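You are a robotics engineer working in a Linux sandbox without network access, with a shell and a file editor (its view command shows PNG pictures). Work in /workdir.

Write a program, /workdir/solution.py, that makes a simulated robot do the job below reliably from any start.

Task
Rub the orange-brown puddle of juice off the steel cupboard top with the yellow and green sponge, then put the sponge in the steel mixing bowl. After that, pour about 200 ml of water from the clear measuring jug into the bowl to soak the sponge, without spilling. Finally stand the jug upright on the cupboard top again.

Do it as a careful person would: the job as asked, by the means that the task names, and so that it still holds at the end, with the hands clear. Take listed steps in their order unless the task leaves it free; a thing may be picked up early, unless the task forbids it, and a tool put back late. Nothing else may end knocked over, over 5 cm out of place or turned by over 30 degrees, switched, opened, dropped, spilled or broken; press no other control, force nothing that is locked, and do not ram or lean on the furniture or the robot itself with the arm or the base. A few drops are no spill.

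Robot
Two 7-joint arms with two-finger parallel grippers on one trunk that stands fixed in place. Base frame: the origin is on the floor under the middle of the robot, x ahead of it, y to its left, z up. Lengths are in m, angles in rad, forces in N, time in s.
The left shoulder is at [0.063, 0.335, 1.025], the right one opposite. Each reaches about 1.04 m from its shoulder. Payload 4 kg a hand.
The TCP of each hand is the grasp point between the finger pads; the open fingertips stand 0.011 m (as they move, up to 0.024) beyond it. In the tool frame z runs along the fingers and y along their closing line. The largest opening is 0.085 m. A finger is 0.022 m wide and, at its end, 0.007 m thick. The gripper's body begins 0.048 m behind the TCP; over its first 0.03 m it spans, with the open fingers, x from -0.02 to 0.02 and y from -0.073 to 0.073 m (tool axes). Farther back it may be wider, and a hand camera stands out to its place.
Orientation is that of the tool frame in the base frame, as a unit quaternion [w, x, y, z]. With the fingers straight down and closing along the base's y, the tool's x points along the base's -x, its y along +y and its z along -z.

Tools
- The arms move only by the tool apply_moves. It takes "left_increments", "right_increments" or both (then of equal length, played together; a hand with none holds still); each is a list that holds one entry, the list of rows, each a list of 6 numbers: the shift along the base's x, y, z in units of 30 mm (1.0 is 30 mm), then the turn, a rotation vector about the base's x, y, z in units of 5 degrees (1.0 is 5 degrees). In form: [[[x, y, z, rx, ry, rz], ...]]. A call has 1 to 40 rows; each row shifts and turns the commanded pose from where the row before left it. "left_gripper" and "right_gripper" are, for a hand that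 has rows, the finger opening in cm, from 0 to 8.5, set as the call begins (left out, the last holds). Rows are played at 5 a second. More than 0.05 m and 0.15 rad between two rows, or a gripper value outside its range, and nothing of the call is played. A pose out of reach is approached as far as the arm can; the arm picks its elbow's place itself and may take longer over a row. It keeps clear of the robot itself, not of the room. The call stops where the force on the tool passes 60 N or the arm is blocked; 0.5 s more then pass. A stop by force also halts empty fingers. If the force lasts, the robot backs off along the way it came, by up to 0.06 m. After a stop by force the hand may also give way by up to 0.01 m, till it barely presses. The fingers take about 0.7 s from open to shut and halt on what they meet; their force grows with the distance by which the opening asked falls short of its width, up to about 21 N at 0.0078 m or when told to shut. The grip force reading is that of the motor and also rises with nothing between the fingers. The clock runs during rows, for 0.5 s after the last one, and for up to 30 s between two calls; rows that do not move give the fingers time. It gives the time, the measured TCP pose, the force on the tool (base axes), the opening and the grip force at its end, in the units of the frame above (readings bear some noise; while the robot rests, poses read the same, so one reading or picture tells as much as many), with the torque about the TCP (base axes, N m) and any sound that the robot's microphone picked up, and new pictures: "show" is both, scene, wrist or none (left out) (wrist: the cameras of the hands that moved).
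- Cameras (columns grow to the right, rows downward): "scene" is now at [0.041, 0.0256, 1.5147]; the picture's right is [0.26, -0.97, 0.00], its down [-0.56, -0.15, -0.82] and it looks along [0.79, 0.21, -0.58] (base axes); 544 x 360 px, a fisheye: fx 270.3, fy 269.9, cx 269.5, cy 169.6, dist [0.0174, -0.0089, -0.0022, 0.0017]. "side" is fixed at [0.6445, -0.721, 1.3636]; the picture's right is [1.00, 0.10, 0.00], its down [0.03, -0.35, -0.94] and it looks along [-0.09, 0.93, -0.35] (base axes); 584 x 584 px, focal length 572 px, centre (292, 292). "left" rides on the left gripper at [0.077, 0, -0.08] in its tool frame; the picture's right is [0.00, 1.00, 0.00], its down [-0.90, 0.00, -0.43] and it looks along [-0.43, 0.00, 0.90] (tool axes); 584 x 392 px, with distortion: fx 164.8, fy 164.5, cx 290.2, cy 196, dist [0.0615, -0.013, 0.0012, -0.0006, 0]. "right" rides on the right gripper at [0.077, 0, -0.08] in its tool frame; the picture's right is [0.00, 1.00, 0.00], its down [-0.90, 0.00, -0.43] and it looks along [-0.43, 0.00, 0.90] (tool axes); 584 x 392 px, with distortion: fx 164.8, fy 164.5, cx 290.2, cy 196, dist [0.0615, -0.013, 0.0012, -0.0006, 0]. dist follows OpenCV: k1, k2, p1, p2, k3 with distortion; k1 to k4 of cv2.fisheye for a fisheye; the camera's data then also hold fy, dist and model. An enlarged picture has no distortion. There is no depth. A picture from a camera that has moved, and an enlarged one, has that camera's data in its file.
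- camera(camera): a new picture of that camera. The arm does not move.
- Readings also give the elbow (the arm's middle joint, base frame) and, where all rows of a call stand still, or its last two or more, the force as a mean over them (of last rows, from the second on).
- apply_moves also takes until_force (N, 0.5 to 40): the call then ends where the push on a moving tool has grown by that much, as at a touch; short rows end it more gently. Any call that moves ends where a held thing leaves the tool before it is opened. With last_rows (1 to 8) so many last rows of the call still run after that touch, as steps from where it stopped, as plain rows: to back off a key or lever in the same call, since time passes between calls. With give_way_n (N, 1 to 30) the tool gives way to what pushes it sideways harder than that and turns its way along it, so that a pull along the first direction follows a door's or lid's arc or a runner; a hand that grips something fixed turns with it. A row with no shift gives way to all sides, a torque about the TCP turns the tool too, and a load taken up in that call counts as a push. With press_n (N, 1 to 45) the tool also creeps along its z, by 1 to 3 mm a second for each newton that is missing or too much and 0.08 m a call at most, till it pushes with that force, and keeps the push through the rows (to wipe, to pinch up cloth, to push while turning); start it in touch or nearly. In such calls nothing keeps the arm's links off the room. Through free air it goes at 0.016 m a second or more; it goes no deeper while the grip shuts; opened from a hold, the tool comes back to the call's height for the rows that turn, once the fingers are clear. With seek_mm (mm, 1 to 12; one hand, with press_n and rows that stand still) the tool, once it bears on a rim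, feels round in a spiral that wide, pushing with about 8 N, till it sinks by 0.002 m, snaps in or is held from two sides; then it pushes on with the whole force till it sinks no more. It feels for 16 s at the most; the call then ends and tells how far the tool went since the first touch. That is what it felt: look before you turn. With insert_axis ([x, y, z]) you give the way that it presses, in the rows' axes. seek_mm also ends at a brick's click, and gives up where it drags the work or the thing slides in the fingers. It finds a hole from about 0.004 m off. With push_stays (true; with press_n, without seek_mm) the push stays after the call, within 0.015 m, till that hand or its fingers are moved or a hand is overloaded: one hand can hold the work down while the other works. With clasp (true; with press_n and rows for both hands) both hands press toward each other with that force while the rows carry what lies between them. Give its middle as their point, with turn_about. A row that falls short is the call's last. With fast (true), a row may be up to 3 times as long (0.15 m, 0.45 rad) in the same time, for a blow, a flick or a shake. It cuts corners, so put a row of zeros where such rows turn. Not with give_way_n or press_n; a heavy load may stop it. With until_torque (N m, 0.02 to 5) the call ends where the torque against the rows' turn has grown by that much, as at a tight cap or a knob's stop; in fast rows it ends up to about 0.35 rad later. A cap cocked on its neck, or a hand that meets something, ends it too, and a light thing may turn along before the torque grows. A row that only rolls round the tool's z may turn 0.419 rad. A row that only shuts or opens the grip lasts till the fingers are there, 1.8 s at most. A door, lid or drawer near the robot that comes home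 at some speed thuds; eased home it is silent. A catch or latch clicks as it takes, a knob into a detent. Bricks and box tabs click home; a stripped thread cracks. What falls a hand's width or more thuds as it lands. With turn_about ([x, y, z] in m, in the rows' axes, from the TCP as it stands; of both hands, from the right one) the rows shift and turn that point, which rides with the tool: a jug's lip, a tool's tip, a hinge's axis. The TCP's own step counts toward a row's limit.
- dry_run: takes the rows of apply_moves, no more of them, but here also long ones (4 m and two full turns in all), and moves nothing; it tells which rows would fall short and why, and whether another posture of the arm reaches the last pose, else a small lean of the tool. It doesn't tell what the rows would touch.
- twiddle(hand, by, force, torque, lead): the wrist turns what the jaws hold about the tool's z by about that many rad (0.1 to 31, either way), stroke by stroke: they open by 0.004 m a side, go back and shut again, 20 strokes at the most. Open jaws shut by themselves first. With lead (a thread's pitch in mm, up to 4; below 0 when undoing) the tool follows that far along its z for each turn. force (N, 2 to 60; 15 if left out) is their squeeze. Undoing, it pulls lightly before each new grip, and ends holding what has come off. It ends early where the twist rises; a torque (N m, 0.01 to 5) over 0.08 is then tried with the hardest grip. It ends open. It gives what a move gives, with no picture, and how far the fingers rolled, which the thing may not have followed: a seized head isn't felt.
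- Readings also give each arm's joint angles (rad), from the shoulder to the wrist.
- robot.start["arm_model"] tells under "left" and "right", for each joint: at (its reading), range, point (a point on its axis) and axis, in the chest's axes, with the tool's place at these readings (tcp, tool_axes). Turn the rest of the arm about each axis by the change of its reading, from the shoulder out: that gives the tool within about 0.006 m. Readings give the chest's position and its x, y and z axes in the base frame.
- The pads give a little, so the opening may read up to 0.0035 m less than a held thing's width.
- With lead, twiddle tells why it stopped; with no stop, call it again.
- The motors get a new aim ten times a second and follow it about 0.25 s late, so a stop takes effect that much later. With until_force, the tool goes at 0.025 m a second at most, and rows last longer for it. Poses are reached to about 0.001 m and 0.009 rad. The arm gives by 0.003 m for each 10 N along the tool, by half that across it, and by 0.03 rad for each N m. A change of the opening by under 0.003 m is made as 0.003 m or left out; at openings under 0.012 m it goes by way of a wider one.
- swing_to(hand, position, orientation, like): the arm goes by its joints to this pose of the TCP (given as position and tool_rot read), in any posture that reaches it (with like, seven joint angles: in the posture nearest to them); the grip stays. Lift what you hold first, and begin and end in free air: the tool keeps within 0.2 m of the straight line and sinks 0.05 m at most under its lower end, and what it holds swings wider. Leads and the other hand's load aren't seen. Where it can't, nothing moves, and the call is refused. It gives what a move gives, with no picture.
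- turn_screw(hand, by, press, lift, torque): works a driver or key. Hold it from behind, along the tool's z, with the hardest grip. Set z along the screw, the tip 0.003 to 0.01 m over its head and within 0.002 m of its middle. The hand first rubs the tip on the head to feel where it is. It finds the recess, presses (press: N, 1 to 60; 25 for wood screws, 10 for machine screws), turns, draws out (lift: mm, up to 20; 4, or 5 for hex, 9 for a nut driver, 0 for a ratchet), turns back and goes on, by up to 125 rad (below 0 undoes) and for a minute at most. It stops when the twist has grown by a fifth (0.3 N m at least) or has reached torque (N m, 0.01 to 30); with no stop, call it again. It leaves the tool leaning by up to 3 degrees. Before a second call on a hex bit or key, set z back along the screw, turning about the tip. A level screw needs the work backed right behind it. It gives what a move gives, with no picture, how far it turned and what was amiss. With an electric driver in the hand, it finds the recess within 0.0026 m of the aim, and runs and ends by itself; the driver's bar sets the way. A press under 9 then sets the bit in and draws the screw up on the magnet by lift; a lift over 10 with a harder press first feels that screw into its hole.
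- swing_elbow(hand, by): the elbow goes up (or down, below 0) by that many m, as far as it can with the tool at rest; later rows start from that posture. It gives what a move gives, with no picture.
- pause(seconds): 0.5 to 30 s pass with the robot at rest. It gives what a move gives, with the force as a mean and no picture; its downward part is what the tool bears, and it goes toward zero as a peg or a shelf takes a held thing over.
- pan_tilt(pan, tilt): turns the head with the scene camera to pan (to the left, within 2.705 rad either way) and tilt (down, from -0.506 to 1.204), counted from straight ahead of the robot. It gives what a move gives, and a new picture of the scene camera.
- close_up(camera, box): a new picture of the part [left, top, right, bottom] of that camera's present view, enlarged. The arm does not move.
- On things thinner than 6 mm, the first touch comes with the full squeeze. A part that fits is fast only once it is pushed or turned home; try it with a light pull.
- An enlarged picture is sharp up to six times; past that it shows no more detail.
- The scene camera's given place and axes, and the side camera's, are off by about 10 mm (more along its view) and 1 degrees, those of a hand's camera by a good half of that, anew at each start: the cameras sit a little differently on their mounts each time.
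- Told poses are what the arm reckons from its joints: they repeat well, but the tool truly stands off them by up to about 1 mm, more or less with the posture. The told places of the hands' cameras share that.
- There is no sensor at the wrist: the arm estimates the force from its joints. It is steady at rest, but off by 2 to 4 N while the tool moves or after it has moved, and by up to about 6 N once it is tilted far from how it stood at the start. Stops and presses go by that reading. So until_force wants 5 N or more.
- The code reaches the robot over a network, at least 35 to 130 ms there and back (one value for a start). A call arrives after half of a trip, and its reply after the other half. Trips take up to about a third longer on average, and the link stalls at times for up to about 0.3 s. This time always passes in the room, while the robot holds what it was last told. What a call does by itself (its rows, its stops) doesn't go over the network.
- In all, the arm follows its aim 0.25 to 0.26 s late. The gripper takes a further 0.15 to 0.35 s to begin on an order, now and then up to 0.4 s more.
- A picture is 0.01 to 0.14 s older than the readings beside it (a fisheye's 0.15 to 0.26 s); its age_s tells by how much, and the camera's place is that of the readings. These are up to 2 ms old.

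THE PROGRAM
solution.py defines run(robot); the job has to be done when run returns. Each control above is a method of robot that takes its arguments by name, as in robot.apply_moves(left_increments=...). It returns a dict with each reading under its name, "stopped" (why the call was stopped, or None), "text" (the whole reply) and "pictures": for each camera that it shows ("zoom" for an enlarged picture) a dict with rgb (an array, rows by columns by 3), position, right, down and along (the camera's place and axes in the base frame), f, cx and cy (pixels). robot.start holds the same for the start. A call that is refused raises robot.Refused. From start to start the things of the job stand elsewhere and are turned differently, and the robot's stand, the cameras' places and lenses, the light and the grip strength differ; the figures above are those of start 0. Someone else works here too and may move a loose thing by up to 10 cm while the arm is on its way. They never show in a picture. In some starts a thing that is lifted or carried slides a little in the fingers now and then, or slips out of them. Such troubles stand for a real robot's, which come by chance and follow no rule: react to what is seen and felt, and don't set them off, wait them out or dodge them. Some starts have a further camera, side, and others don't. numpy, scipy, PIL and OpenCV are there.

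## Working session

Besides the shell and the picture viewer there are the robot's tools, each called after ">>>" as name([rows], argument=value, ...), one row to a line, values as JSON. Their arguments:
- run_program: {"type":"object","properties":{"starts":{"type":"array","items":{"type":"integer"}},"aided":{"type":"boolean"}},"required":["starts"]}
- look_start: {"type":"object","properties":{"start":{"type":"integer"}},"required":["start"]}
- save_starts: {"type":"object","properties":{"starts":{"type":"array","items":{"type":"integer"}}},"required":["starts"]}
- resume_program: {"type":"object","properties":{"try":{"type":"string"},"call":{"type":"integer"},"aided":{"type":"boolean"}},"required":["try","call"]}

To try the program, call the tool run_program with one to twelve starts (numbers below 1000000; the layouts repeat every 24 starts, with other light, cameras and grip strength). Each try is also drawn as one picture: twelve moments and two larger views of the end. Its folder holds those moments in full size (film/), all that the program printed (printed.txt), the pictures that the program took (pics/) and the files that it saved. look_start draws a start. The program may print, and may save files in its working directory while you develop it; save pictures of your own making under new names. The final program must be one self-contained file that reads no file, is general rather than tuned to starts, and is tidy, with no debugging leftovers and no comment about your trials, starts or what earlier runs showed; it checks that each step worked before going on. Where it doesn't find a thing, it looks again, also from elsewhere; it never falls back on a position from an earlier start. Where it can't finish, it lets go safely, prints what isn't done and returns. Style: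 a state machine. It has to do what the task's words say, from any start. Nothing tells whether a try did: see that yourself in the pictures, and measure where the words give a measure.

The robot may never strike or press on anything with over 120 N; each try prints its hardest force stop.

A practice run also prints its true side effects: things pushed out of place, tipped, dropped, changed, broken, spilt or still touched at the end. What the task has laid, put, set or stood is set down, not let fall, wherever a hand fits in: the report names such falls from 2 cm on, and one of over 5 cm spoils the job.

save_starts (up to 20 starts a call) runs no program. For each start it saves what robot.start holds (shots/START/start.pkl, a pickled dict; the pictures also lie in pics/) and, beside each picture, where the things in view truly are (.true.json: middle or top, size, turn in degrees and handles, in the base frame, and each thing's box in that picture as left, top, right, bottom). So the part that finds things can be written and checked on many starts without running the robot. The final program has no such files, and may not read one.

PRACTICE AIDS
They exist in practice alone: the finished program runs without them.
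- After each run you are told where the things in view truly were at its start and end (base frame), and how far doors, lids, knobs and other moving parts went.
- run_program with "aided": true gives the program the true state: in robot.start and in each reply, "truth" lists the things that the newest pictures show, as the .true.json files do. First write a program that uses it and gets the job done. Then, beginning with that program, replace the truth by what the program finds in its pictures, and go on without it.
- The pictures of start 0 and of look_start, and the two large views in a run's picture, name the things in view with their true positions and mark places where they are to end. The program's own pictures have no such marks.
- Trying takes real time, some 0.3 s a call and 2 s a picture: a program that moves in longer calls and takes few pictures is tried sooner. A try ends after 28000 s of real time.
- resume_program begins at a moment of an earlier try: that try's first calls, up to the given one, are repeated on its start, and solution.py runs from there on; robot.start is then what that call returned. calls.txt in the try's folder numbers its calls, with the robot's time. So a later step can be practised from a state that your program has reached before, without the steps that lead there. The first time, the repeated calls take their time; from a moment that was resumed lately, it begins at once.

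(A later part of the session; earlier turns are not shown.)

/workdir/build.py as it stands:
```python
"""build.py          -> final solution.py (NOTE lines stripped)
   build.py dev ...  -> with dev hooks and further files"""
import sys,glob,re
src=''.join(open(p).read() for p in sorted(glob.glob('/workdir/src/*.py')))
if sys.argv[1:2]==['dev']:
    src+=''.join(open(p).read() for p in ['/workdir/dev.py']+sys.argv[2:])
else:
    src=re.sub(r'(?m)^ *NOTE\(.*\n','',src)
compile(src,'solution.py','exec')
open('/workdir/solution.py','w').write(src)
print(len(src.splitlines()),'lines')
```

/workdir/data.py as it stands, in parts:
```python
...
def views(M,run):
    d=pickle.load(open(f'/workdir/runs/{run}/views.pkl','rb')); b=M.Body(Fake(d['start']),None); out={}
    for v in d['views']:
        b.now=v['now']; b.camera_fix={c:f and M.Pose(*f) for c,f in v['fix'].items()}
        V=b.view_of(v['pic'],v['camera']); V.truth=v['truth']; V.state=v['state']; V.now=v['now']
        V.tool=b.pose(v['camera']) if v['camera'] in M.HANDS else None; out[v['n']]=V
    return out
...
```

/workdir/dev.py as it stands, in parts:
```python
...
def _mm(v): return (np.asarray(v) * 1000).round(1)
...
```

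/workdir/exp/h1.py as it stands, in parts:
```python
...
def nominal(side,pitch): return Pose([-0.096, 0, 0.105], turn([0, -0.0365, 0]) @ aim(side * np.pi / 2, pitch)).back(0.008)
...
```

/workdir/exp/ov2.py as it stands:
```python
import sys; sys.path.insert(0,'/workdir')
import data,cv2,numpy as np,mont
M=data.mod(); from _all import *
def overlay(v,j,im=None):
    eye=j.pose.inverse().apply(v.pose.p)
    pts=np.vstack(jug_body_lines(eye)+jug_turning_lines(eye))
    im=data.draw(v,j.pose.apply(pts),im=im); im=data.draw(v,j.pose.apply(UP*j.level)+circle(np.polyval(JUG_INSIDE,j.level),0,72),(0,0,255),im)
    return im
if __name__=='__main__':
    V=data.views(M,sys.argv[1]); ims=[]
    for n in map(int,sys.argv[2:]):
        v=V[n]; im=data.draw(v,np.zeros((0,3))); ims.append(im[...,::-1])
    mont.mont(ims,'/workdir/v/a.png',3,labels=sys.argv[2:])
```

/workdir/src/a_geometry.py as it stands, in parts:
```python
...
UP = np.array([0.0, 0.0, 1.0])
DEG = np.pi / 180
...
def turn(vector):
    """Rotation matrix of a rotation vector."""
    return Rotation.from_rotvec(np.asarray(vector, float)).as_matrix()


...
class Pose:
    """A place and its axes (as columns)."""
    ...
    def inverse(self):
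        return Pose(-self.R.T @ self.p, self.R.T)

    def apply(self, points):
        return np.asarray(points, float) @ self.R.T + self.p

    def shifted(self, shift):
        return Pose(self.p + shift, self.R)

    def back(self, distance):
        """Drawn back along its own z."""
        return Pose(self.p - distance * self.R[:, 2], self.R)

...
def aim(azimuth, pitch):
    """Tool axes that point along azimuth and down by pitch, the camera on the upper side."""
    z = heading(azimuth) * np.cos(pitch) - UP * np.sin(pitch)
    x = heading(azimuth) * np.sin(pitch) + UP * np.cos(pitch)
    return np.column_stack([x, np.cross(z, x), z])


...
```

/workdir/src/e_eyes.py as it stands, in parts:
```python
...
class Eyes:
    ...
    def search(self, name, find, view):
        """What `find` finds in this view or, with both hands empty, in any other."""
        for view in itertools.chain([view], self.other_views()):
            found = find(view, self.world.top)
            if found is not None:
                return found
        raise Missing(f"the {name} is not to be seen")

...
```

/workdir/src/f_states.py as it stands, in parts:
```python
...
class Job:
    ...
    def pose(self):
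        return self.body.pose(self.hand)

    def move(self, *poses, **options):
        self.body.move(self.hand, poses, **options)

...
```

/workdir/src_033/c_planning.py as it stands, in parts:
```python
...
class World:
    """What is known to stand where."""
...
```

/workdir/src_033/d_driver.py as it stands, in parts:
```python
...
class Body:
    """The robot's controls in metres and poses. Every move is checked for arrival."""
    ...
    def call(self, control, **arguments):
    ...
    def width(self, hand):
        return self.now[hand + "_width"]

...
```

>>> run_program(starts=[48,49,50,51,52,53,54,55,56,57,58,59], aided=true)

```text
start 48: the program ran to its end; ended at 370 s after 152 calls; force stops 0; side effects: none; picture: runs/034_start48/film.png
truly, at the start (base frame, m): sponge middle [0.732, -0.164, 0.916]; bowl top [0.556, 0.222, 0.904], turned 169.0 degrees; measuring jug middle [0.869, 0.178, 0.972], turned -50.0 degrees; steel mixing bowl middle [0.556, 0.222, 0.962], turned 169.0 degrees; steel cupboard top top [0.742, -0.05, 0.9], turned -90.0 degrees
truly, at the end (base frame, m): sponge middle [0.564, 0.232, 0.922]; bowl top [0.556, 0.222, 0.904], turned 169.0 degrees; measuring jug middle [0.809, 0.13, 0.972], turned -83.0 degrees; steel mixing bowl middle [0.556, 0.222, 0.962], turned 169.0 degrees; steel cupboard top top [0.742, -0.05, 0.9], turned -90.0 degrees
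truly, parts that move: spray bottle trigger turns from 0 (shut) to 20 (open) degrees: -0 at the start, -0 to -0 on the way, -0 at the end; right steel cupboard sliding door slides from 0 (shut) to 640 (open) mm: 0 at the start, 0 to 0 on the way, 0 at the end; left steel cupboard sliding door slides from 0 (shut) to 640 (open) mm: 0 at the start, 0 to 0 on the way, 0 at the end
stow_sponge: the sponge is no longer in the hand
grip_jug: no way to take the jug's handle
Poured about 194 ml.

start 49: the program ran to its end; ended at 495 s after 206 calls; force stops 0; side effects: jug tipped; spilled 468 ml or g; spilled 112 ml, which were soaked up; bowl was pushed out of place; jug was dropped, not set down; something was spilt; picture: runs/034_start49/film.png
truly, at the start (base frame, m): sponge middle [0.7, -0.267, 0.916]; bowl top [0.643, 0.258, 0.904], turned -84.0 degrees; measuring jug middle [0.941, 0.119, 0.972], turned 154.0 degrees; steel mixing bowl middle [0.643, 0.258, 0.962], turned -84.0 degrees; steel cupboard top top [0.742, -0.05, 0.9], turned -90.0 degrees
truly, at the end (base frame, m): sponge middle [0.644, 0.326, 0.92]; bowl top [0.643, 0.318, 0.904], turned -116.0 degrees; measuring jug middle [0.547, 0.098, 0.951], turned -110.0 degrees; steel mixing bowl middle [0.643, 0.318, 0.962], turned -116.0 degrees; steel cupboard top top [0.742, -0.05, 0.9], turned -90.0 degrees
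truly, parts that move: spray bottle trigger turns from 0 (shut) to 20 (open) degrees: -0 at the start, -0 to -0 on the way, -0 at the end; left steel cupboard sliding door slides from 0 (shut) to 640 (open) mm: 0 at the start, 0 to 0 on the way, 0 at the end
wipe: the sponge is no longer in the hand
fetch_rim: no way to reach the jug
carry_jug: the left hand was stopped (stopped in row 4 (left hand): the held thing left the tool; the commanded pose is now the measured one)
survey: the jug is not to be seen
Not done: pour the water
Not done: stand the jug on the top

start 50: the program ran to its end; ended at 391 s after 162 calls; force stops 0; side effects: none; picture: runs/034_start50/film.png
truly, at the start (base frame, m): sponge middle [0.531, -0.474, 0.916]; bowl top [0.669, 0.153, 0.904], turned 162.0 degrees; measuring jug middle [0.964, -0.145, 0.972], turned -81.0 degrees; steel mixing bowl middle [0.669, 0.153, 0.962], turned 162.0 degrees; steel cupboard top top [0.792, -0.1, 0.9], turned -90.0 degrees
truly, at the end (base frame, m): sponge middle [0.679, 0.163, 0.923]; bowl top [0.669, 0.153, 0.904], turned 162.0 degrees; measuring jug middle [0.857, -0.148, 0.972], turned -70.0 degrees; steel mixing bowl middle [0.669, 0.153, 0.962], turned 162.0 degrees; steel cupboard top top [0.792, -0.1, 0.9], turned -90.0 degrees
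truly, parts that move: right steel cupboard sliding door slides from 0 (shut) to 640 (open) mm: 0 at the start, 0 to 0 on the way, 0 at the end; left steel cupboard sliding door slides from 0 (shut) to 640 (open) mm: 0 at the start, 0 to 0 on the way, 0 at the end
wipe: the sponge is no longer in the hand
Poured about 193 ml.

start 51: the program ran to its end; ended at 354 s after 137 calls; force stops 0; side effects: none; picture: runs/034_start51/film.png
truly, at the start (base frame, m): sponge middle [0.554, -0.475, 0.916]; bowl top [0.559, 0.208, 0.904], turned -11.0 degrees; measuring jug middle [0.964, -0.159, 0.972], turned 27.0 degrees; steel mixing bowl middle [0.559, 0.208, 0.962], turned -11.0 degrees; steel cupboard top top [0.742, -0.1, 0.9], turned -90.0 degrees
truly, at the end (base frame, m): sponge middle [0.558, 0.21, 0.92]; bowl top [0.559, 0.208, 0.904], turned -11.0 degrees; measuring jug middle [0.75, -0.069, 0.972], turned 39.0 degrees; steel mixing bowl middle [0.559, 0.208, 0.962], turned -11.0 degrees; steel cupboard top top [0.742, -0.1, 0.9], turned -90.0 degrees
truly, parts that move: spray bottle trigger turns from 0 (shut) to 20 (open) degrees: -0 at the start, -0 to -0 on the way, -0 at the end; right steel cupboard sliding door slides from 0 (shut) to 640 (open) mm: 0 at the start, 0 to 0 on the way, 0 at the end; left steel cupboard sliding door slides from 0 (shut) to 640 (open) mm: 0 at the start, 0 to 0 on the way, 0 at the end
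Poured about 208 ml.

start 52: the program ran to its end; ended at 389 s after 159 calls; force stops 0; side effects: none; picture: runs/034_start52/film.png
truly, at the start (base frame, m): sponge middle [0.696, -0.339, 0.916]; bowl top [0.645, 0.295, 0.904], turned 17.0 degrees; measuring jug middle [0.794, -0.111, 0.972], turned 156.0 degrees; steel mixing bowl middle [0.645, 0.295, 0.962], turned 17.0 degrees; steel cupboard top top [0.792, -0.1, 0.9], turned -90.0 degrees
truly, at the end (base frame, m): sponge middle [0.645, 0.299, 0.92]; bowl top [0.645, 0.295, 0.904], turned 17.0 degrees; measuring jug middle [0.802, -0.112, 0.972], turned 151.0 degrees; steel mixing bowl middle [0.645, 0.295, 0.962], turned 17.0 degrees; steel cupboard top top [0.792, -0.1, 0.9], turned -90.0 degrees
truly, parts that move: right steel cupboard sliding door slides from 0 (shut) to 640 (open) mm: 0 at the start, 0 to 0 on the way, 0 at the end; spray bottle trigger turns from 0 (shut) to 20 (open) degrees: -0 at the start, -0 to -0 on the way, -0 at the end; left steel cupboard sliding door slides from 0 (shut) to 640 (open) mm: 0 at the start, 0 to 0 on the way, 0 at the end
wipe: the sponge is no longer in the hand
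Poured about 186 ml.

start 53: the program ran to its end; ended at 352 s after 142 calls; force stops 0; side effects: none; picture: runs/034_start53/film.png
truly, at the start (base frame, m): sponge middle [0.785, -0.239, 0.916]; bowl top [0.601, 0.27, 0.904], turned -7.0 degrees; measuring jug middle [0.85, 0.031, 0.972], turned 112.0 degrees; steel mixing bowl middle [0.601, 0.27, 0.962], turned -7.0 degrees; steel cupboard top top [0.742, -0.05, 0.9], turned -90.0 degrees
truly, at the end (base frame, m): sponge middle [0.615, 0.271, 0.923]; bowl top [0.601, 0.27, 0.904], turned -8.0 degrees; measuring jug middle [0.85, 0.024, 0.972], turned 112.0 degrees; steel mixing bowl middle [0.601, 0.27, 0.962], turned -8.0 degrees; steel cupboard top top [0.742, -0.05, 0.9], turned -90.0 degrees
truly, parts that move: left steel cupboard sliding door slides from 0 (shut) to 640 (open) mm: 0 at the start, 0 to 0 on the way, 0 at the end
lay_sponge: the sponge is no longer in the hand
Poured about 211 ml.

start 54: the program ran to its end; ended at 368 s after 151 calls; force stops 0; side effects: none; picture: runs/034_start54/film.png
truly, at the start (base frame, m): sponge middle [0.486, -0.219, 0.916]; bowl top [0.649, 0.309, 0.904], turned 18.0 degrees; measuring jug middle [0.769, -0.154, 0.972], turned -98.0 degrees; steel mixing bowl middle [0.649, 0.309, 0.962], turned 18.0 degrees; steel cupboard top top [0.742, -0.05, 0.9], turned -90.0 degrees
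truly, at the end (base frame, m): sponge middle [0.648, 0.308, 0.92]; measuring jug middle [0.714, -0.101, 0.972], turned -98.0 degrees; steel mixing bowl middle [0.649, 0.309, 0.962], turned 18.0 degrees; steel cupboard top top [0.742, -0.05, 0.9], turned -90.0 degrees
truly, parts that move: right steel cupboard sliding door slides from 0 (shut) to 640 (open) mm: 0 at the start, 0 to 0 on the way, 0 at the end; left steel cupboard sliding door slides from 0 (shut) to 640 (open) mm: 0 at the start, 0 to 0 on the way, 0 at the end
check_top: the sponge is no longer in the hand
Poured about 193 ml.

start 55: the program ran to its end; ended at 646 s after 253 calls; force stops 0; side effects: none; picture: runs/034_start55/film.png
truly, at the start (base frame, m): sponge middle [0.61, -0.32, 0.916]; bowl top [0.582, 0.26, 0.904], turned 50.0 degrees; measuring jug middle [0.878, -0.207, 0.972], turned 155.0 degrees; steel mixing bowl middle [0.582, 0.26, 0.962], turned 50.0 degrees; steel cupboard top top [0.742, -0.05, 0.9], turned -90.0 degrees
truly, at the end (base frame, m): sponge middle [0.582, 0.262, 0.92]; bowl top [0.582, 0.26, 0.904], turned 50.0 degrees; measuring jug middle [0.849, -0.217, 0.972], turned 149.0 degrees; steel mixing bowl middle [0.582, 0.26, 0.962], turned 50.0 degrees; steel cupboard top top [0.742, -0.05, 0.9], turned -90.0 degrees
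truly, parts that move: spray bottle trigger turns from 0 (shut) to 20 (open) degrees: -0 at the start, -0 to -0 on the way, -0 at the end; right steel cupboard sliding door slides from 0 (shut) to 640 (open) mm: 0 at the start, 0 to 0 on the way, 0 at the end; left steel cupboard sliding door slides from 0 (shut) to 640 (open) mm: 0 at the start, 0 to 0 on the way, 0 at the end
check_top: no way to uncover the top
check_top: no way to uncover the top
check_top: no way to uncover the top
check_top: no way to uncover the top
put_back: the right hand fell short
stow_sponge: the sponge is no longer in the hand
carry_jug: the bowl is not to be seen
Poured about 192 ml.

start 56: the program ran to its end; ended at 452 s after 176 calls; force stops 0; side effects: none; picture: runs/034_start56/film.png
truly, at the start (base frame, m): sponge middle [0.782, -0.199, 0.916]; bowl top [0.633, 0.38, 0.904], turned -60.0 degrees; measuring jug middle [0.842, -0.004, 0.972], turned 139.0 degrees; steel mixing bowl middle [0.633, 0.38, 0.962], turned -60.0 degrees; steel cupboard top top [0.792, 0.0, 0.9], turned -90.0 degrees; spray bottle trigger middle [0.861, -0.68, 1.125], turned to -0.0 degrees (shut 0.0, open 20.0)
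truly, at the end (base frame, m): sponge middle [0.645, 0.382, 0.922]; bowl top [0.633, 0.38, 0.904], turned -60.0 degrees; measuring jug middle [0.809, -0.023, 0.972], turned 138.0 degrees; steel mixing bowl middle [0.633, 0.38, 0.962], turned -60.0 degrees; steel cupboard top top [0.792, 0.0, 0.9], turned -90.0 degrees
truly, parts that move: spray bottle trigger turns from 0 (shut) to 20 (open) degrees: -0 at the start, -0 to -0 on the way, -0 at the end; right steel cupboard sliding door slides from 0 (shut) to 640 (open) mm: 0 at the start, 0 to 0 on the way, 0 at the end; left steel cupboard sliding door slides from 0 (shut) to 640 (open) mm: 0 at the start, 0 to 0 on the way, 0 at the end
grip_sponge: no way to take the sponge
lay_sponge: the sponge is no longer in the hand
grip_jug: the jug is not before the hand
grip_jug: no way to take the jug's handle
Poured about 203 ml.

start 57: the program ran to its end; ended at 454 s after 182 calls; force stops 0; side effects: none; picture: runs/034_start57/film.png
truly, at the start (base frame, m): sponge middle [0.823, 0.358, 0.916]; bowl top [0.243, 0.677, 0.904], turned 30.0 degrees; measuring jug middle [0.829, 0.598, 0.972], turned 99.0 degrees; steel mixing bowl middle [0.243, 0.677, 0.962], turned 30.0 degrees; steel cupboard top top [0.631, 0.489, 0.9], turned -45.0 degrees
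truly, at the end (base frame, m): sponge middle [0.242, 0.682, 0.92]; measuring jug middle [0.829, 0.59, 0.972], turned 95.0 degrees; steel mixing bowl middle [0.243, 0.677, 0.962], turned 30.0 degrees; steel cupboard top top [0.631, 0.489, 0.9], turned -45.0 degrees; calculator middle [0.083, 0.875, 0.91], turned -45.0 degrees
truly, parts that move: left steel cupboard sliding door slides from 0 (shut) to 640 (open) mm: 0 at the start, 0 to 0 on the way, 0 at the end
check_top: the sponge is no longer in the hand
grip_jug: the jug is not before the hand
grip_jug: the jug is not before the hand
Poured about 209 ml.

start 58: the program ran to its end; ended at 408 s after 157 calls; force stops 0; side effects: none; picture: runs/034_start58/film.png
truly, at the start (base frame, m): sponge middle [0.547, -0.25, 0.916]; measuring jug middle [0.719, -0.135, 0.972], turned -62.0 degrees; steel mixing bowl middle [0.619, 0.409, 0.962], turned 98.0 degrees; steel cupboard top top [0.742, 0.0, 0.9], turned -90.0 degrees
truly, at the end (base frame, m): sponge middle [0.635, 0.411, 0.924]; measuring jug middle [0.71, -0.129, 0.972], turned -112.0 degrees; steel mixing bowl middle [0.619, 0.409, 0.962], turned 98.0 degrees; steel cupboard top top [0.742, 0.0, 0.9], turned -90.0 degrees
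truly, parts that move: right steel cupboard sliding door slides from 0 (shut) to 640 (open) mm: 0 at the start, 0 to 0 on the way, 0 at the end; left steel cupboard sliding door slides from 0 (shut) to 640 (open) mm: 0 at the start, 0 to 0 on the way, 0 at the end
wipe: the sponge is no longer in the hand
Poured about 190 ml.

start 59: the program ran to its end; ended at 401 s after 164 calls; force stops 0; side effects: none; picture: runs/034_start59/film.png
truly, at the start (base frame, m): sponge middle [0.527, -0.414, 0.916]; bowl top [0.701, 0.283, 0.904], turned -101.0 degrees; measuring jug middle [0.866, -0.236, 0.972], turned -137.0 degrees; steel mixing bowl middle [0.701, 0.283, 0.962], turned -101.0 degrees; steel cupboard top top [0.742, -0.1, 0.9], turned -90.0 degrees
truly, at the end (base frame, m): sponge middle [0.703, 0.283, 0.92]; bowl top [0.701, 0.283, 0.904], turned -101.0 degrees; measuring jug middle [0.873, -0.233, 0.972], turned -125.0 degrees; steel mixing bowl middle [0.701, 0.283, 0.962], turned -101.0 degrees; steel cupboard top top [0.742, -0.1, 0.9], turned -90.0 degrees
truly, parts that move: right steel cupboard sliding door slides from 0 (shut) to 640 (open) mm: 0 at the start, 0 to 0 on the way, 0 at the end
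wipe: the sponge is no longer in the hand
Poured about 203 ml.
```

```bash
cd /workdir && grep -n CHAOS runs/034_start49/log.txt; awk '/== fetch_jug/{f=1} f' runs/034_start49/log.txt | grep -v "picture\|swing" | cut -c1-210 | head -90
```

```text
25:CHAOS ('jug', False) [-56.3 -18.9   0. ] 24
27:CHAOS ('bowl', False) [-19.2  57.4   0. ] 21
30:CHAOS ('sponge', False) [ 70.1 -54.7   0. ] -25
55:CHAOS drop in wipe
197:CHAOS ('jug', True) [-81.1  46.7   0. ] -10
291:CHAOS slide [-0.483 -1.917  0.   ]
== fetch_jug  t=248 call=103
== fetch_rim  t=248 call=103
== fetch_jug  t=248 call=103
== fetch_rim  t=248 call=103
== recover  t=248 call=103
== go_on  t=248 call=103
== survey  t=248 call=103
top [ 0.461 -0.037  0.9  ] -0.8 err [6.6 9.2]
jug scene [0.957 0.11  0.902] yaw -26.8 tilt 0.6 fit 0.48 level 0.0776 (600 ml) wfit 0.67 | err handle [ 2.4 -2.9  1.5] centre [ 1.9 -3.   2.1] yaw -0.8 truetilt 0
bowl scene [0.649 0.258 0.9  ] fit 0.68 seen 25440.00 err [ 5.9 -0.3]
== fetch_jug  t=258 call=105
== fetch_rim  t=258 call=105
   #109 277.8 apply l n=7 {'left_gripper': 3.2} p=[0.883 0.165 1.155] w=0.0321 F=[-1. -1.  2.] q=[ 0.3   0.77 -0.    0.74  0.4   0.79 -0.51] 
== turn_jug  t=278 call=109
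jug left [0.957 0.112 0.9  ] yaw -41.3 tilt 0.4 fit 0.40 level 0.0777 (601 ml) wfit 0.70 | moved [ 0.5  2.2 -0.3] [  0.1  -0.4 -14.4] | err handle [16.5 19.5 -1. ] centre [ 4.7  2.7 -0.4] yaw -15.3 truetilt 0
   #112 280.7 apply l n=4  p=[0.932 0.167 1.094] w=0.0321 F=[-0. -1.  0.] q=[ 0.32  0.98  0.07  0.52  0.41  0.85 -0.6 ] 
   #113 283.7 apply l n=12 {'until_force': 12} p=[0.948 0.17  1.039] w=0.0321 F=[ 0. -1.  1.] q=[ 0.31  1.03  0.09  0.56  0.42  0.74 -0.65] 
   #114 286.3 apply l n=7 {'left_gripper': 0.0} p=[0.948 0.17  1.041] w=0.0081 F=[-0. -2.  3.] q=[ 0.31  1.03  0.08  0.56  0.41  0.75 -0.64] 
   truth: measuring jug [0.944, 0.12, 0.972] -> [0.871, 0.115, 0.974] yaw -178.0
   #115 292.6 apply l n=29  p=[0.855 0.16  1.043] w=0.0081 F=[-4.  0.  5.] q=[ 0.59  0.99  0.41  0.69  0.47  1.02 -1.17] 
   #116 296.4 apply l n=7 {'left_gripper': 3.2} p=[0.855 0.159 1.042] w=0.0315 F=[0. 0. 2.] q=[ 0.6   1.    0.42  0.67  0.47  1.03 -1.18] 
   #117 298.6 apply l n=8  p=[0.795 0.121 1.152] w=0.0315 F=[-0. -0.  2.] q=[ 0.68  0.87  0.42  0.56  0.47  1.27 -1.09] 
== go_on  t=299 call=117
== survey  t=299 call=117
top [ 0.461 -0.038  0.9  ] -1.0 err [7.2 6.9]
jug scene [0.889 0.114 0.902] yaw 2.5 tilt 0.6 fit 0.52 level 0.0773 (598 ml) wfit 0.64 | err handle [ 2.3 -3.7  0.9] centre [ 2.3 -3.2  1.7] yaw 0.5 truetilt 0
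bowl scene [0.649 0.258 0.9  ] fit 0.67 seen 25440.00 err [ 5.8 -0.4]
== fetch_jug  t=313 call=124
== fetch_rim  t=313 call=124
== turn_jug  t=330 call=127
jug left [0.887 0.115 0.9  ] yaw 1.6 tilt 0.1 fit 0.57 level 0.0771 (596 ml) wfit 0.73 | moved [-1.4  1.1  0.3] [-0.1 -0.  -0.9] | err handle [ 1.7 -0.6  0.3] centre [ 1.6 -1.4  0.3] yaw -0.4 truetilt 0
   #130 332.8 apply l n=4  p=[0.833 0.088 1.092] w=0.0315 F=[ 1. -1.  2.] q=[ 0.09  0.8  -0.02  0.89 -0.75  0.86  1.07] 
   #131 335.6 apply l n=11 {'until_force': 12} p=[0.843 0.076 1.041] w=0.0315 F=[ 1. -2.  2.] q=[ 0.1   0.86 -0.04  0.93 -0.8   0.78  1.16] 
   #132 338.0 apply l n=7 {'left_gripper': 0.0} p=[0.843 0.076 1.042] w=0.0081 F=[1. 1. 2.] q=[ 0.1   0.86 -0.03  0.93 -0.8   0.78  1.15] 
   truth: measuring jug [0.871, 0.112, 0.972] -> [0.815, 0.101, 0.974] yaw -120.0
   #133 346.6 apply l n=40  p=[0.832 0.059 1.043] w=0.0072 F=[-2.  0.  2.] q=[ 0.95  1.09  1.28  0.9  -0.61  0.83 -0.52] 
   #134 348.0 apply l n=4  p=[0.839 0.061 1.043] w=0.0072 F=[-2. -0.  6.] q=[ 0.9   1.16  1.34  0.71 -0.58  1.   -0.71] 
   #135 350.4 apply l n=7 {'left_gripper': 3.2} p=[0.84  0.061 1.04 ] w=0.0315 F=[-1.  0.  3.] q=[ 0.91  1.16  1.34  0.73 -0.58  0.97 -0.71] 
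   #136 352.6 apply l n=8  p=[0.776 0.035 1.156] w=0.0315 F=[-1.  0.  2.] q=[ 0.98  1.    1.37  0.62 -0.48  1.22 -0.73] 
== go_on  t=353 call=136
== survey  t=353 call=136
top [ 0.46  -0.037  0.9  ] -0.9 err [6.4 8.1]
jug scene [0.825 0.11  0.902] yaw 66.7 tilt 0.5 fit 0.49 level 0.0773 (598 ml) wfit 0.61 | err handle [ 2.4 -3.8  1.7] centre [ 1.1 -4.3  2.2] yaw 0.7 truetilt 0
bowl scene [0.649 0.258 0.9  ] fit 0.70 seen 25440.00 err [ 6.  -0.2]
== fetch_jug  t=368 call=143
   #148 384.7 apply l n=7 {'left_gripper': 2.8} p=[0.692 0.06  1.167] w=0.0276 F=[-0. -1.  2.] q=[ 0.39  0.32 -0.03  1.47  0.09  0.42 -0.06] 
== grip_jug  t=385 call=148
jug left [0.825 0.112 0.899] yaw 65.7 tilt 0.3 fit 0.66 level 0.0776 (601 ml) wfit 0.68 | moved [ 0.1  1.9 -1.1] [-0.2  0.2 -1. ] | err handle [ 1.4 -0.6 -0.9] centre [ 1.3 -1.8 -1.1] yaw -0.3 truetilt 0
gauge 601 ml wfit 0.68
   #151 387.0 apply l n=5  p=[0.729 0.048 1.052] w=0.0276 F=[ 0. -2.  2.] q=[ 0.38  0.51 -0.02  1.58  0.1   0.13 -0.05] 
== grip_jug  t=387 call=151
jug left [0.825 0.113 0.898] yaw 67.0 tilt 0.2 fit 0.58 level 0.0784 (608 ml) wfit 0.67 | moved [-0.4  0.9 -1.8] [-0.1  0.2  1.3] | err handle [ 3.1 -0.6 -1.5] centre [ 1.4 -1.  -1.8] yaw 1.0 truetilt 0
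gauge 608 ml wfit 0.67
   #154 388.7 apply l n=2  p=[0.729 0.048 1.051] w=0.0276 F=[ 0. -2.  1.] q=[ 0.43  0.51  0.03  1.58  0.1   0.13 -0.08] 
   #155 392.0 apply l n=14 {'until_force': 12} p=[0.781 0.026 1.01 ] w=0.0276 F=[-1. -3.  2.] q=[ 0.43  0.67  0.03  1.42  0.09  0.12 -0.08] 
   #156 394.6 apply l n=7 {'left_gripper': 0.0} p=[0.782 0.027 1.01 ] w=0.0099 F=[ 1. -1.  2.] q=[ 0.42  0.68  0.02  1.41  0.09  0.13 -0.07] 
   truth: measuring jug [0.821, 0.098, 0.973] -> [0.843, 0.069, 1.107] yaw -135.0
   #157 398.6 apply l n=17  p=[0.781 0.028 1.174] w=0.0141 F=[ 1. -0. -5.] q=[ 0.39  0.56 -0.02  1.09  0.06  0.58 -0.03] 
CHAOS slide [-0.483 -1.917  0.   ]
== carry_jug  t=399 call=157
   truth: sponge [0.644, 0.256, 0.92] -> [0.637, 0.298, 0.92] yaw None
   truth: measuring jug [0.843, 0.069, 1.107] -> [0.613, 0.114, 1.085] yaw -149.0
   truth: steel mixing bowl [0.643, 0.258, 0.962] -> [0.637, 0.301, 0.963] yaw -118.0
   #158 403.0 apply l n=15  p=[0.543 0.088 1.155] w=0.0135 F=[ 2. -2. -5.] q=[ 0.37 -0.01 -0.09  1.92 -0.03  0.29  0.13] 
inhand jug [-31.3 -53.1  82.1] (array([-18.5,   8.1,  31.6]), 25)
inhand jug [-31.3 -53.1  82.1] (array([-18.5,   8.1,  31.6]), 25)
bowl scene+left [0.648 0.304 0.9  ] fit 0.45 seen 9.00 err [11.   2.7]
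bowl scene+left [0.638 0.296 0.9  ] fit 0.52 seen 2809.00 err [ 0.7 -5.1]
== carry_jug  t=404 call=160
   truth: sponge [0.637, 0.298, 0.92] -> [0.644, 0.326, 0.92] yaw None
   truth: measuring jug [0.614, 0.115, 1.086] -> [0.546, 0.097, 0.951] yaw -109.0
   truth: steel mixing bowl [0.637, 0.301, 0.962] -> [0.643, 0.318, 0.962] yaw -116.0
   #161 405.9 apply l n=4  p=[0.544 0.136 1.158] w=0.0000 F=[ 0. -2.  2.] q=[ 0.38 -0.05  0.08  1.96 -0.44  0.34  0.61] stopped in row 4 (left hand): the held thing left the tool; the commanded pose is now the 
== recover  t=406 call=161
   #162 409.5 apply l n=7 {'left_gripper': 2.8} p=[0.543 0.135 1.156] w=0.0279 F=[-0. -2.  2.] q=[ 0.38 -0.05  0.07  1.96 -0.43  0.34  0.6 ] 
== go_on  t=410 call=162
== survey  t=410 call=162
top [ 0.457 -0.039  0.9  ] -0.5 err [2.8 8.2]
jug scene [ 0.669 -0.018  0.9  ] yaw -4.1 tilt 0.1 fit 0.05 level 0.0151 (79 ml) wfit 0.06 | err handle [ 47.7 -32.3  44. ] centre [ 107.5 -115.    21.1] yaw -74.1 truetilt 86
jug scene [ 0.494 -0.203  0.899] yaw -156.2 tilt 0.2 fit 0.07 level 0.1069 (864 ml) wfit 0.02 | err handle [  53.9 -185.7   43.2] centre [ -39.3 -295.1   20.4] yaw 133.8 truetilt 86
jug scene [ 0.757 -0.139  0.9  ] yaw -45.5 tilt 0.5 fit 0.07 level 0.1226 (1010 ml) wfit 0.03 | err handle [163.3 -91.9  43.9] centre [ 199.4 -226.    21.3] yaw -115.5 truetilt 86
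jug scene [0.61  0.054 0.9  ] yaw 28.8 tilt 0.3 fit 0.06 level 0.0672 (510 ml) wfit 0.06 | err handle [  0.4 -12.6  44. ] centre [ 50.5 -51.1  21. ] yaw -41.2 truetilt 86
jug scene [ 0.577 -0.212  0.901] yaw -141.5 tilt 0.3 fit 0.06 level 0.0229 (141 ml) wfit 0.02 | err handle [ 123.8 -174.9   44.6] centre [  41.2 -301.6   21.6] yaw 148.5 truetilt 86
jug scene [ 0.856 -0.752  0.901] yaw -28.4 tilt 0.7 fit 0.20 level 0.0811 (631 ml) wfit 0.13 | err handle [ 246.7 -729.4   45.8] centre [ 297.  -844.3   22.1] yaw -98.4 truetilt 86
jug scene [0.891 0.598 0.901] yaw 178.6 tilt 0.9 fit 0.24 level 0.0312 (208 ml) wfit 0.20 | err handle [460.1 574.4  43.1] centre [360.  499.5  21.3] yaw 108.6 truetilt 86
jug scene [0.603 0.046 0.899] yaw 4.9 tilt 0.2 fit 0.07 level 0.0117 (52 ml) wfit 0.08 | err handle [-18.5  16.8  43. ] centre [ 41.3 -53.4  20.1] yaw -65.1 truetilt 86
jug scene [ 0.494 -0.163  0.9  ] yaw 91.1 tilt 0.7 fit 0.08 level -0.0006 (-43 ml) wfit 0.15 | err handle [ -31.8 -279.5   43. ] centre [ -53.2 -276.5   20.8] yaw 21.1 truetilt 86
jug left [ 0.72  -0.147  0.899] yaw -45.5 tilt 0.1 fit 0.08 level 0.0115 (51 ml) wfit 0.03 | err handle [ 127.3 -100.8   42.8] centre [ 163.4 -234.9   19.6] yaw -115.5 truetilt 86
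jug left [ 0.599 -0.145  0.9  ] yaw -114.1 tilt 0.6 fit 0.14 level 0.0501 (364 ml) wfit 0.06 | err handle [109.8 -79.2  43.5] centre [  57.3 -229.3   20.8] yaw 175.9 truetilt 86
jug left [ 0.737 -0.228  0.902] yaw 65.6 tilt 0.1 fit 0.12 level 0.0611 (458 ml) wfit 0.12 | err handle [ 171.5 -335.3   45.7] centre [ 184.5 -339.5   22.6] yaw -4.4 truetilt 86
```

View /workdir/runs/034_start49/film.png

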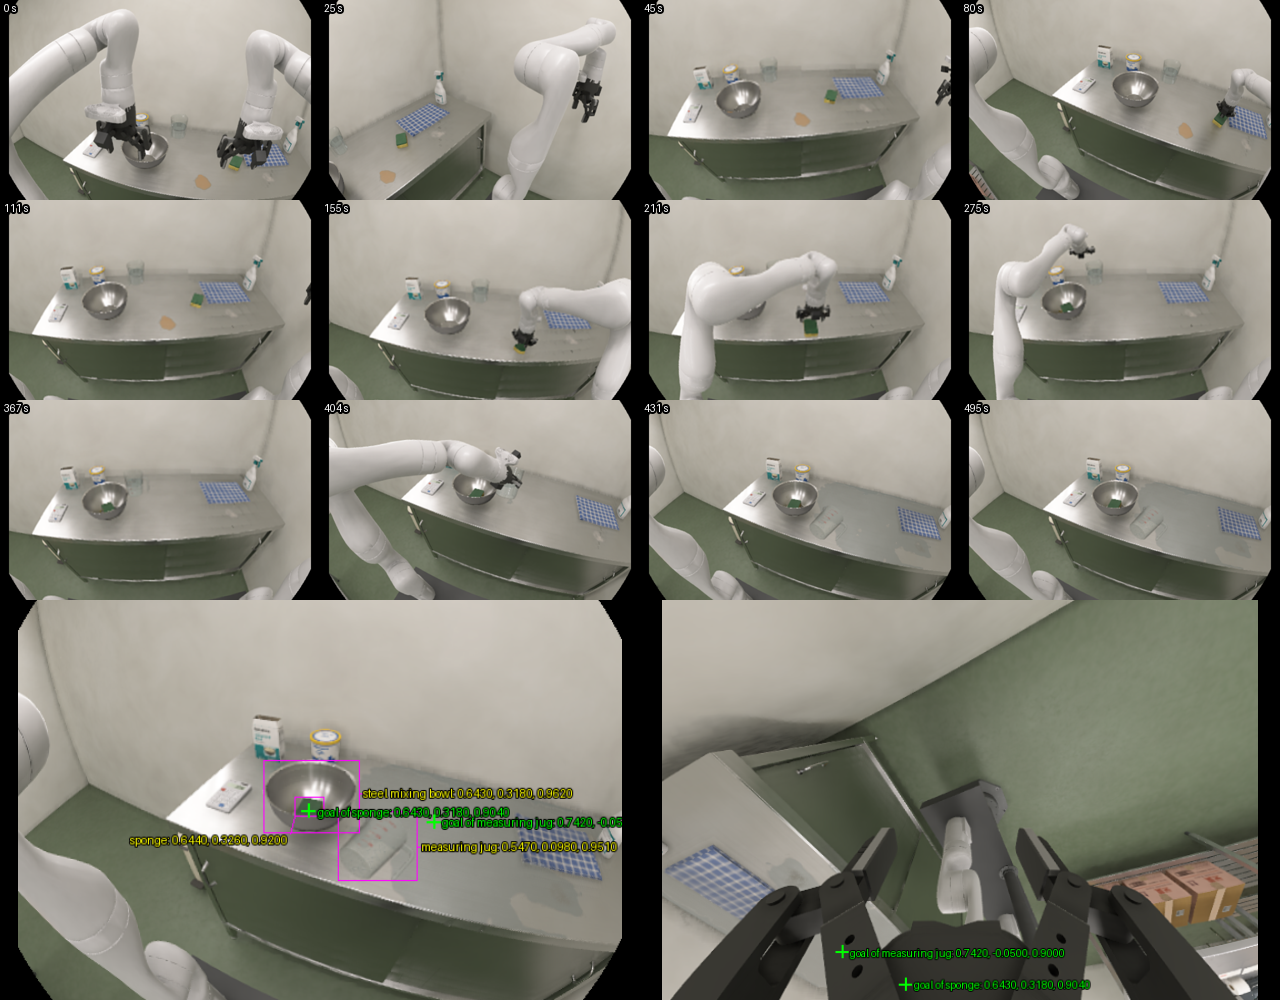

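```bash
cd /workdir && cat > exp/lifts.py <<'E'
import sys,glob,re,pickle,numpy as np
for pat in sys.argv[1:]:
  for d in sorted(glob.glob(f'/workdir/runs/{pat}_start*')):
    L=open(d+'/log.txt').read().splitlines(); out=[]; st=None; vol=None; closed=None
    V=pickle.load(open(d+'/views.pkl','rb'))['views']
    ff={}
    for v in V:
        if v['state']=='carry_jug':
            for h in('left','right'):
                if v['now'][h+'_width']<0.02: ff[h]=v['now'][h+'_finger_force']
    cur=None
    for l in L:
        if l.startswith('=='): st=l.split()[1]
        if l.startswith('gauge'): vol=l.split()[1]
        m=re.search(r'apply (\w) .* w=([\d.]+) ',l)
        if m and st=='grip_jug' and "gripper': 0.0" in l: cur=[f'{vol}ml {m[1]}',]; out.append(cur)
        if m and cur is not None and st in('grip_jug','carry_jug','pour','stand_jug'):
            w='%.1f'%(float(m[2])*1000)
            if float(m[2])>0.02: cur=None
            elif w!=cur[-1]: cur.append(w)
        m=re.match(r'inhand jug .*, (\d+)\)',l)
        if m and cur is not None and 't'+m[1] not in cur: cur.append('t'+m[1])
    print(d.split('/')[-1][4:],*[f'F{f}' for f in ff.values()],' | '.join(' '.join(c[:7]) for c in out))
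E
python exp/lifts.py 025 026 027 033 034
```

```text
start1 F30.8 590ml r 9.9 10.4 t2 9.9 10.4 9.9 | 450ml r 9.9 t1 9.9
start19 
start2 F28.6 542ml r 9.9 10.6 t2 9.9 | 387ml r 9.9 t1 9.9
start20 F20.9 604ml r 10.0 13.6 t8 10.0 10.4 10.8 | 480ml r 10.0 10.8 11.6 t6 10.0 10.4
start21 F34.8 484ml r 10.0 t0 10.0 | 341ml r 10.0 t0 10.0
start22 F29.3 553ml l 9.9 t1 9.9 | 418ml l 9.9 t1 9.9
start23 F25.7 541ml l 10.1 10.4 t1 10.1 | 394ml l 10.1 t1 10.1
start3 F39.5 585ml l 9.9 t0 9.9 | 451ml l 9.9 t1 9.9
start4 F32.7 471ml r 9.9 t0 t1 9.9 | 341ml r 9.9 t0 9.9
start5 F37.5 464ml l 10.1 t1 10.1 | 308ml l 10.1 t1 10.1
start7 F41.5 451ml r 10.1 t0 10.1 | 318ml r 10.1 t0 10.1
start9 F24.6 563ml l 9.9 10.3 t2 9.9 | 440ml l 9.9 t1 9.9
start19 F42.8 470ml l 10.4 t1 10.4 10.0 | 347ml l 10.0 t1 10.0
start24 F27.7 470ml r 10.0 t1 10.0 | 322ml r 10.0 t1 10.0
start25 F21.7 589ml r 10.0 11.1 11.5 t4 10.0 10.4 | 454ml r 10.0 t2 10.0
start26 F28.9 612ml r 10.1 10.5 t2 10.1 | 473ml r 10.1 10.5 t1 10.1 10.5 10.1
start27 F42.5 560ml l 9.9 t1 9.9 | 425ml l 10.4 t1 9.9
start28 F27.0 635ml r 10.0 10.4 t1 10.0 | 527ml r 10.0 t2 10.0
start29 F32.5 613ml l 9.9 t0 9.9 | 505ml l 9.9 t1 9.9
start30 F37.8 627ml l 9.9 10.4 t0 10.4 | 618ml l 9.9 t0 9.9 | 617ml l 10.4 10.9 t1 10.9 | 618ml l 9.9 t1 9.9 | 490ml l 9.9 t0 9.9
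start31 F25.3 436ml r 10.1 t1 10.1 | 293ml r 10.1 t1 10.1
start32 F21.6 508ml l 10.9 11.2 t2 10.4 10.9 10.4 | 384ml l 10.4 10.9 t1 10.4 10.9 10.4
start34 F19.4 537ml l 9.9 11.9 12.5 t6 9.9 | 396ml l 9.9 t1 9.9
start35 F31.9 582ml r 9.9 t1 9.9 | 463ml r 9.9 10.4 t1 9.9 10.4 9.9
start36 F43.6 500ml r 9.9 | 366ml r 9.9
start37 F29.2 471ml r 10.0 9.6 10.0 | 331ml r 9.6
start38 F24.8 546ml r 10.4 9.9 10.4 9.9 | 437ml r 9.9 10.4 9.9
start39 F42.0 512ml r 9.9 | 393ml r 9.9 9.5 9.9
start40 F32.8 525ml r 10.1 | 399ml r 10.1
start41 F38.1 597ml r 10.0 9.7 10.0 | 471ml r 10.0 9.7 10.0
start42 F40.8 490ml r 10.1 | 352ml r 10.1
start43 F39.8 572ml l 9.9 | 439ml l 9.9
start44 F20.7 511ml r 9.9 10.8 9.9 10.3 9.9 | 387ml r 9.9 10.3 9.9
start45 F20.2 440ml r 9.9 10.3 9.9 | 294ml r 9.9
start46 F27.5 522ml l 9.9 | 401ml l 9.9
start47 F31.9 514ml l 10.0 | 366ml l 10.0
start100001 F36.2 501ml r 10.1 | 363ml r 10.1
start123456 F29.6 532ml r 9.9 | 418ml r 9.6 9.9 9.6 9.9
start200002 F32.6 558ml l 9.9 10.4 9.9 | 434ml l 9.9
start300003 F28.0 448ml l 9.9 | 310ml l 9.9
start400004 F24.4 487ml r 10.1 10.3 10.1 | 366ml r 10.1
start500005 F28.7 623ml r 10.0 | 483ml r 10.0
start600006 F27.0 631ml l 10.0 10.4 10.9 10.0 | 626ml l 9.5 10.4 9.5 10.0 | 492ml l 9.5 10.0
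start654321 F23.8 595ml l 10.4 10.9 10.4 | 473ml l 10.1
start700007 F27.4 589ml l 10.5 9.9 | 456ml l 9.9
start777777 F28.5 500ml l 9.9 | 379ml l 10.3
start800008 F40.2 598ml r 10.1 10.3 10.1 9.6 9.1 | 439ml r 10.1
start900009 F44.4 465ml l 10.1 | 324ml l 10.1
start48 F30.6 522ml r 9.5 10.0 t3 9.5 10.0 9.5 | 395ml r 10.0 t6 10.0
start49 F23.4 608ml l 9.9 14.1 13.5 t25 0.0
start50 F42.4 465ml r 10.0 t1 10.0 | 360ml r 10.0 t4 10.0 9.6 | 309ml r 10.0 t0 10.0
start51 F38.7 515ml l 10.1 t4 10.1 | 376ml l 10.1 t0 10.1
start52 F24.5 560ml r 10.0 t1 10.4 10.0 | 435ml r 10.0 t1 10.0
start53 F30.2 596ml l 10.4 t0 10.4 | 481ml l 10.1 t1 10.1
start54 F35.8 451ml l 10.0 t1 10.0 9.7 10.0 | 322ml l 10.0 t0 10.0
start55 F19.4 465ml r 9.6 10.4 10.9 t3 11.2 9.9 | 463ml r 9.9 10.9 11.2 t4 9.9 10.4 | 314ml r 9.9 t1 9.9
start56 F37.5 605ml r 10.0 10.4 t0 10.0 | 474ml r 9.6 10.0 t1 10.0 9.6 10.0
start57 F39.2 440ml l 10.4 10.1 t1 10.1 | 320ml l 10.1 t0 10.1
start58 F20.3 601ml l 9.9 12.5 t6 9.9 10.2 9.9 | 462ml l 9.9 10.2 t1 9.9
start59 F23.7 518ml r 10.0 t4 10.0 | 382ml r 9.6 10.0 t1 10.0
```

```bash
cd /workdir && cat exp/rel.py exp/peek.py; grep -n "^ *1\(4[5-9]\|5[0-8]\)\b" runs/034_start49/calls.txt | cut -c1-160; python exp/ov2.py 034_start49 152 159 160
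```

```text
def run(robot):
    import pickle
    job = Job(robot); _S['job'] = job; b = job.body; w = job.world
    job.hand, job.opening, job.held = 'right', AT_HANDLE, 'jug'
    job.hold = min([Pose([-0.096, 0, 0.105], turn([0, -0.0365, 0]) @ aim(s * np.pi / 2, p * DEG)).back(0.008) for s in (-1, 1) for p in (22, 30, 37)], key=lambda h: (job.pose() * h.inverse()).tilt)
    w.top = standing([0.454, -0.1], 0); w.bowl = np.array([0.634, 0.323, 0.9]); job.jug_home = standing((job.pose() * job.hold.inverse()).p, (job.pose() * job.hold.inverse()).yaw)
    job.just_poured = True
    job.stand_jug(); j = job.see_jug(); print(j.pose.p, j.fit, job.jug_home.p)

def run(robot):
    b = Body(robot, World())
    for h in HANDS:
        if b.width(h) < 0.03:
            r = b.call('camera', camera=h); tool = b.pose(h).inverse()
            for t in r.get('truth', []):
                if t['name'] in ('sponge', 'measuring jug'):
                    print(h, t['name'], _mm(tool.apply(t['centre'])), 'handles' in t and _mm(tool.apply(t['handles'][0])), t.get('tilt'), t.get('foot_top_z'), b.width(h))
145:145 376.9 s swing_to
146:146 379.8 s swing_to
147:147 382.7 s swing_to
148:148 384.7 s apply_moves
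149:149 384.8 s camera
150:150 384.9 s close_up
151:151 387.0 s apply_moves
152:152 387.1 s camera
153:153 387.1 s close_up
154:154 388.7 s apply_moves
155:155 392.0 s apply_moves
156:156 394.6 s apply_moves
157:157 398.6 s apply_moves
158:158 403.0 s apply_moves
```

View /workdir/v/a.png

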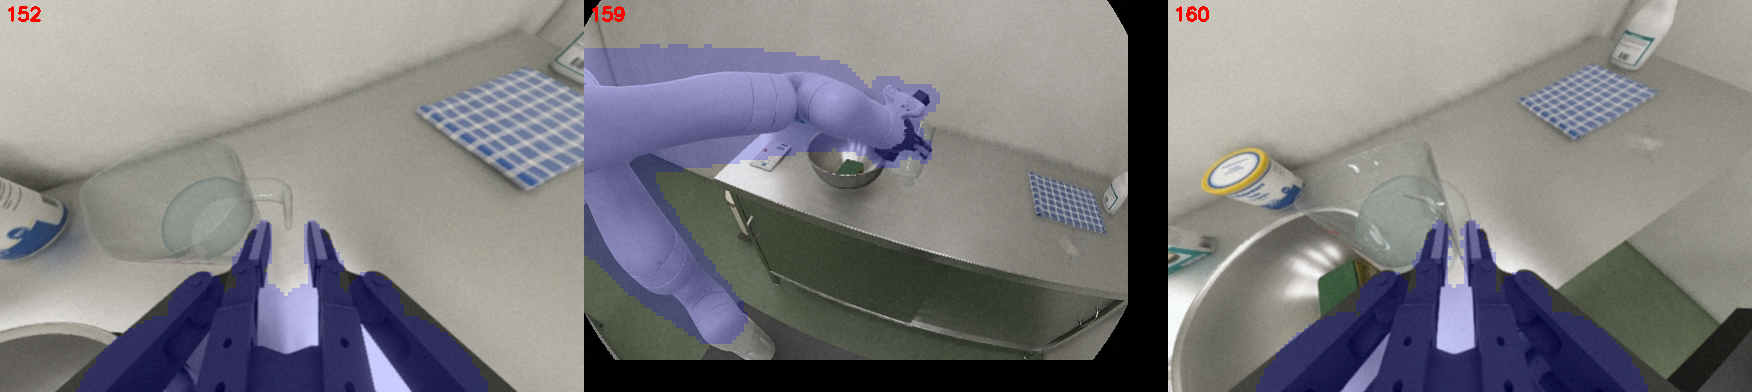

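```bash
cd /workdir && cat > exp/hold0.py <<'E'

def _report(b, hand, hold, tag):
    r = b.call('camera', camera=hand); nominal = (b.pose(hand) * hold.inverse()).inverse()
    for t in r.get('truth', []):
        if t['name'] == 'measuring jug':
            c, h = nominal.apply(t['centre']) - [-0.0145, 0, 0.072], nominal.apply(t['handles'][0]) - [-0.0945, 0, 0.08]
            print('%-10s w %.1f F %.1f dh %s dc %s tilt %s z %.0f f %s' % (tag, b.width(hand) * 1000, b.now[hand + '_finger_force'], _mm(h), _mm(c), t['tilt'], t['centre'][2] * 1000 - 972, np.round(b.now[hand + '_contact_force'])))
def _holds(p, back=0.008, z=0.105): return [Pose([-0.0922 - 0.0365 * z, 0, z], turn([0, -0.0365, 0]) @ aim(s * np.pi / 2, p * DEG)).back(back) for s in (-1, 1)]
E
cat > exp/hold1.py <<'E'

def run(robot):
    b = Body(robot, World()); hand = 'left'
    hold = min(_holds(22) + _holds(30) + _holds(37), key=lambda h: (b.pose(hand) * h.inverse()).tilt)
    _report(b, hand, hold, 'closed'); p0 = b.pose(hand)
    for dz in (0.004, 0.008, 0.014, 0.02, 0.03, 0.05):
        b.move(hand, [p0.shifted(UP * dz)], step=0.01); _report(b, hand, hold, 'up %.0f' % (dz * 1000))
    for i in range(3):
        b.call('pause', seconds=2); _report(b, hand, hold, 'pause')
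E
python build.py dev exp/hold0.py exp/hold1.py
```

```text
1893 lines
```

>>> resume_program(try="034_start49", call=156, aided=true)

```text
start 49: the program ran to its end; ended at 409 s after 19 calls; force stops 0; side effects: jug is still touched; picture: runs/035_start49/film.png
truly, at the start (base frame, m): sponge middle [0.7, -0.267, 0.916]; bowl top [0.643, 0.258, 0.904], turned -84.0 degrees; measuring jug middle [0.941, 0.119, 0.972], turned 154.0 degrees; steel mixing bowl middle [0.643, 0.258, 0.962], turned -84.0 degrees; steel cupboard top top [0.742, -0.05, 0.9], turned -90.0 degrees
truly, at the end (base frame, m): sponge middle [0.644, 0.256, 0.92]; measuring jug middle [0.822, 0.096, 1.016], turned -109.0 degrees; steel mixing bowl middle [0.643, 0.258, 0.962], turned -84.0 degrees; steel cupboard top top [0.742, -0.05, 0.9], turned -90.0 degrees; lid middle [0.967, 0.4, 1.006], turned -90.0 degrees; soda crystals tub middle [0.967, 0.4, 0.954], turned -90.0 degrees
truly, parts that move: spray bottle trigger turns from 0 (shut) to 20 (open) degrees: -0 at the start, -0 to -0 on the way, -0 at the end; left steel cupboard sliding door slides from 0 (shut) to 640 (open) mm: 0 at the start, 0 to 0 on the way, 0 at the end
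closed     w 9.9 F 23.6 dh [-0.8 -5.6  0.2] dc [-0.8 -2.1  1.4] tilt 0 z 1 f [ 1. -1.  2.]
up 4       w 9.9 F 23.4 dh [-1.  -5.6 -0.6] dc [-0.9 -1.9  1.1] tilt 0 z 1 f [-1. -2. -3.]
up 8       w 9.9 F 23.6 dh [-2.  -9.3 -3. ] dc [-1.2 -2.6 -3.9] tilt 3 z 3 f [ 1. -2. -6.]
up 14      w 10.5 F 23.4 dh [-1.8 -9.8 -2.4] dc [-2.1 -3.2 -2.3] tilt 2 z 12 f [-0. -1. -6.]
up 20      w 10.5 F 24.2 dh [-2.1 -9.7 -3.6] dc [-1.5 -2.5 -4.8] tilt 2 z 18 f [-1. -2. -6.]
up 30      w 10.5 F 23.6 dh [-1.5 -9.5 -3.1] dc [-1.8 -3.  -4.4] tilt 3 z 26 f [-1. -2. -6.]
up 50      w 10.5 F 23.6 dh [-1.7 -9.2 -3.4] dc [-2.4 -3.9 -4.8] tilt 3 z 45 f [ 1. -2. -6.]
pause      w 10.5 F 24.2 dh [-2.4 -9.6 -3.9] dc [-2.2 -4.  -5.1] tilt 3 z 44 f [ 1. -2. -6.]
pause      w 10.5 F 23.8 dh [-2.4 -9.6 -3.9] dc [-2.2 -4.  -5.1] tilt 3 z 44 f [ 1. -2. -6.]
pause      w 10.5 F 23.5 dh [-2.4 -9.6 -3.9] dc [-2.2 -4.  -5.1] tilt 3 z 44 f [ 1. -2. -6.]
```

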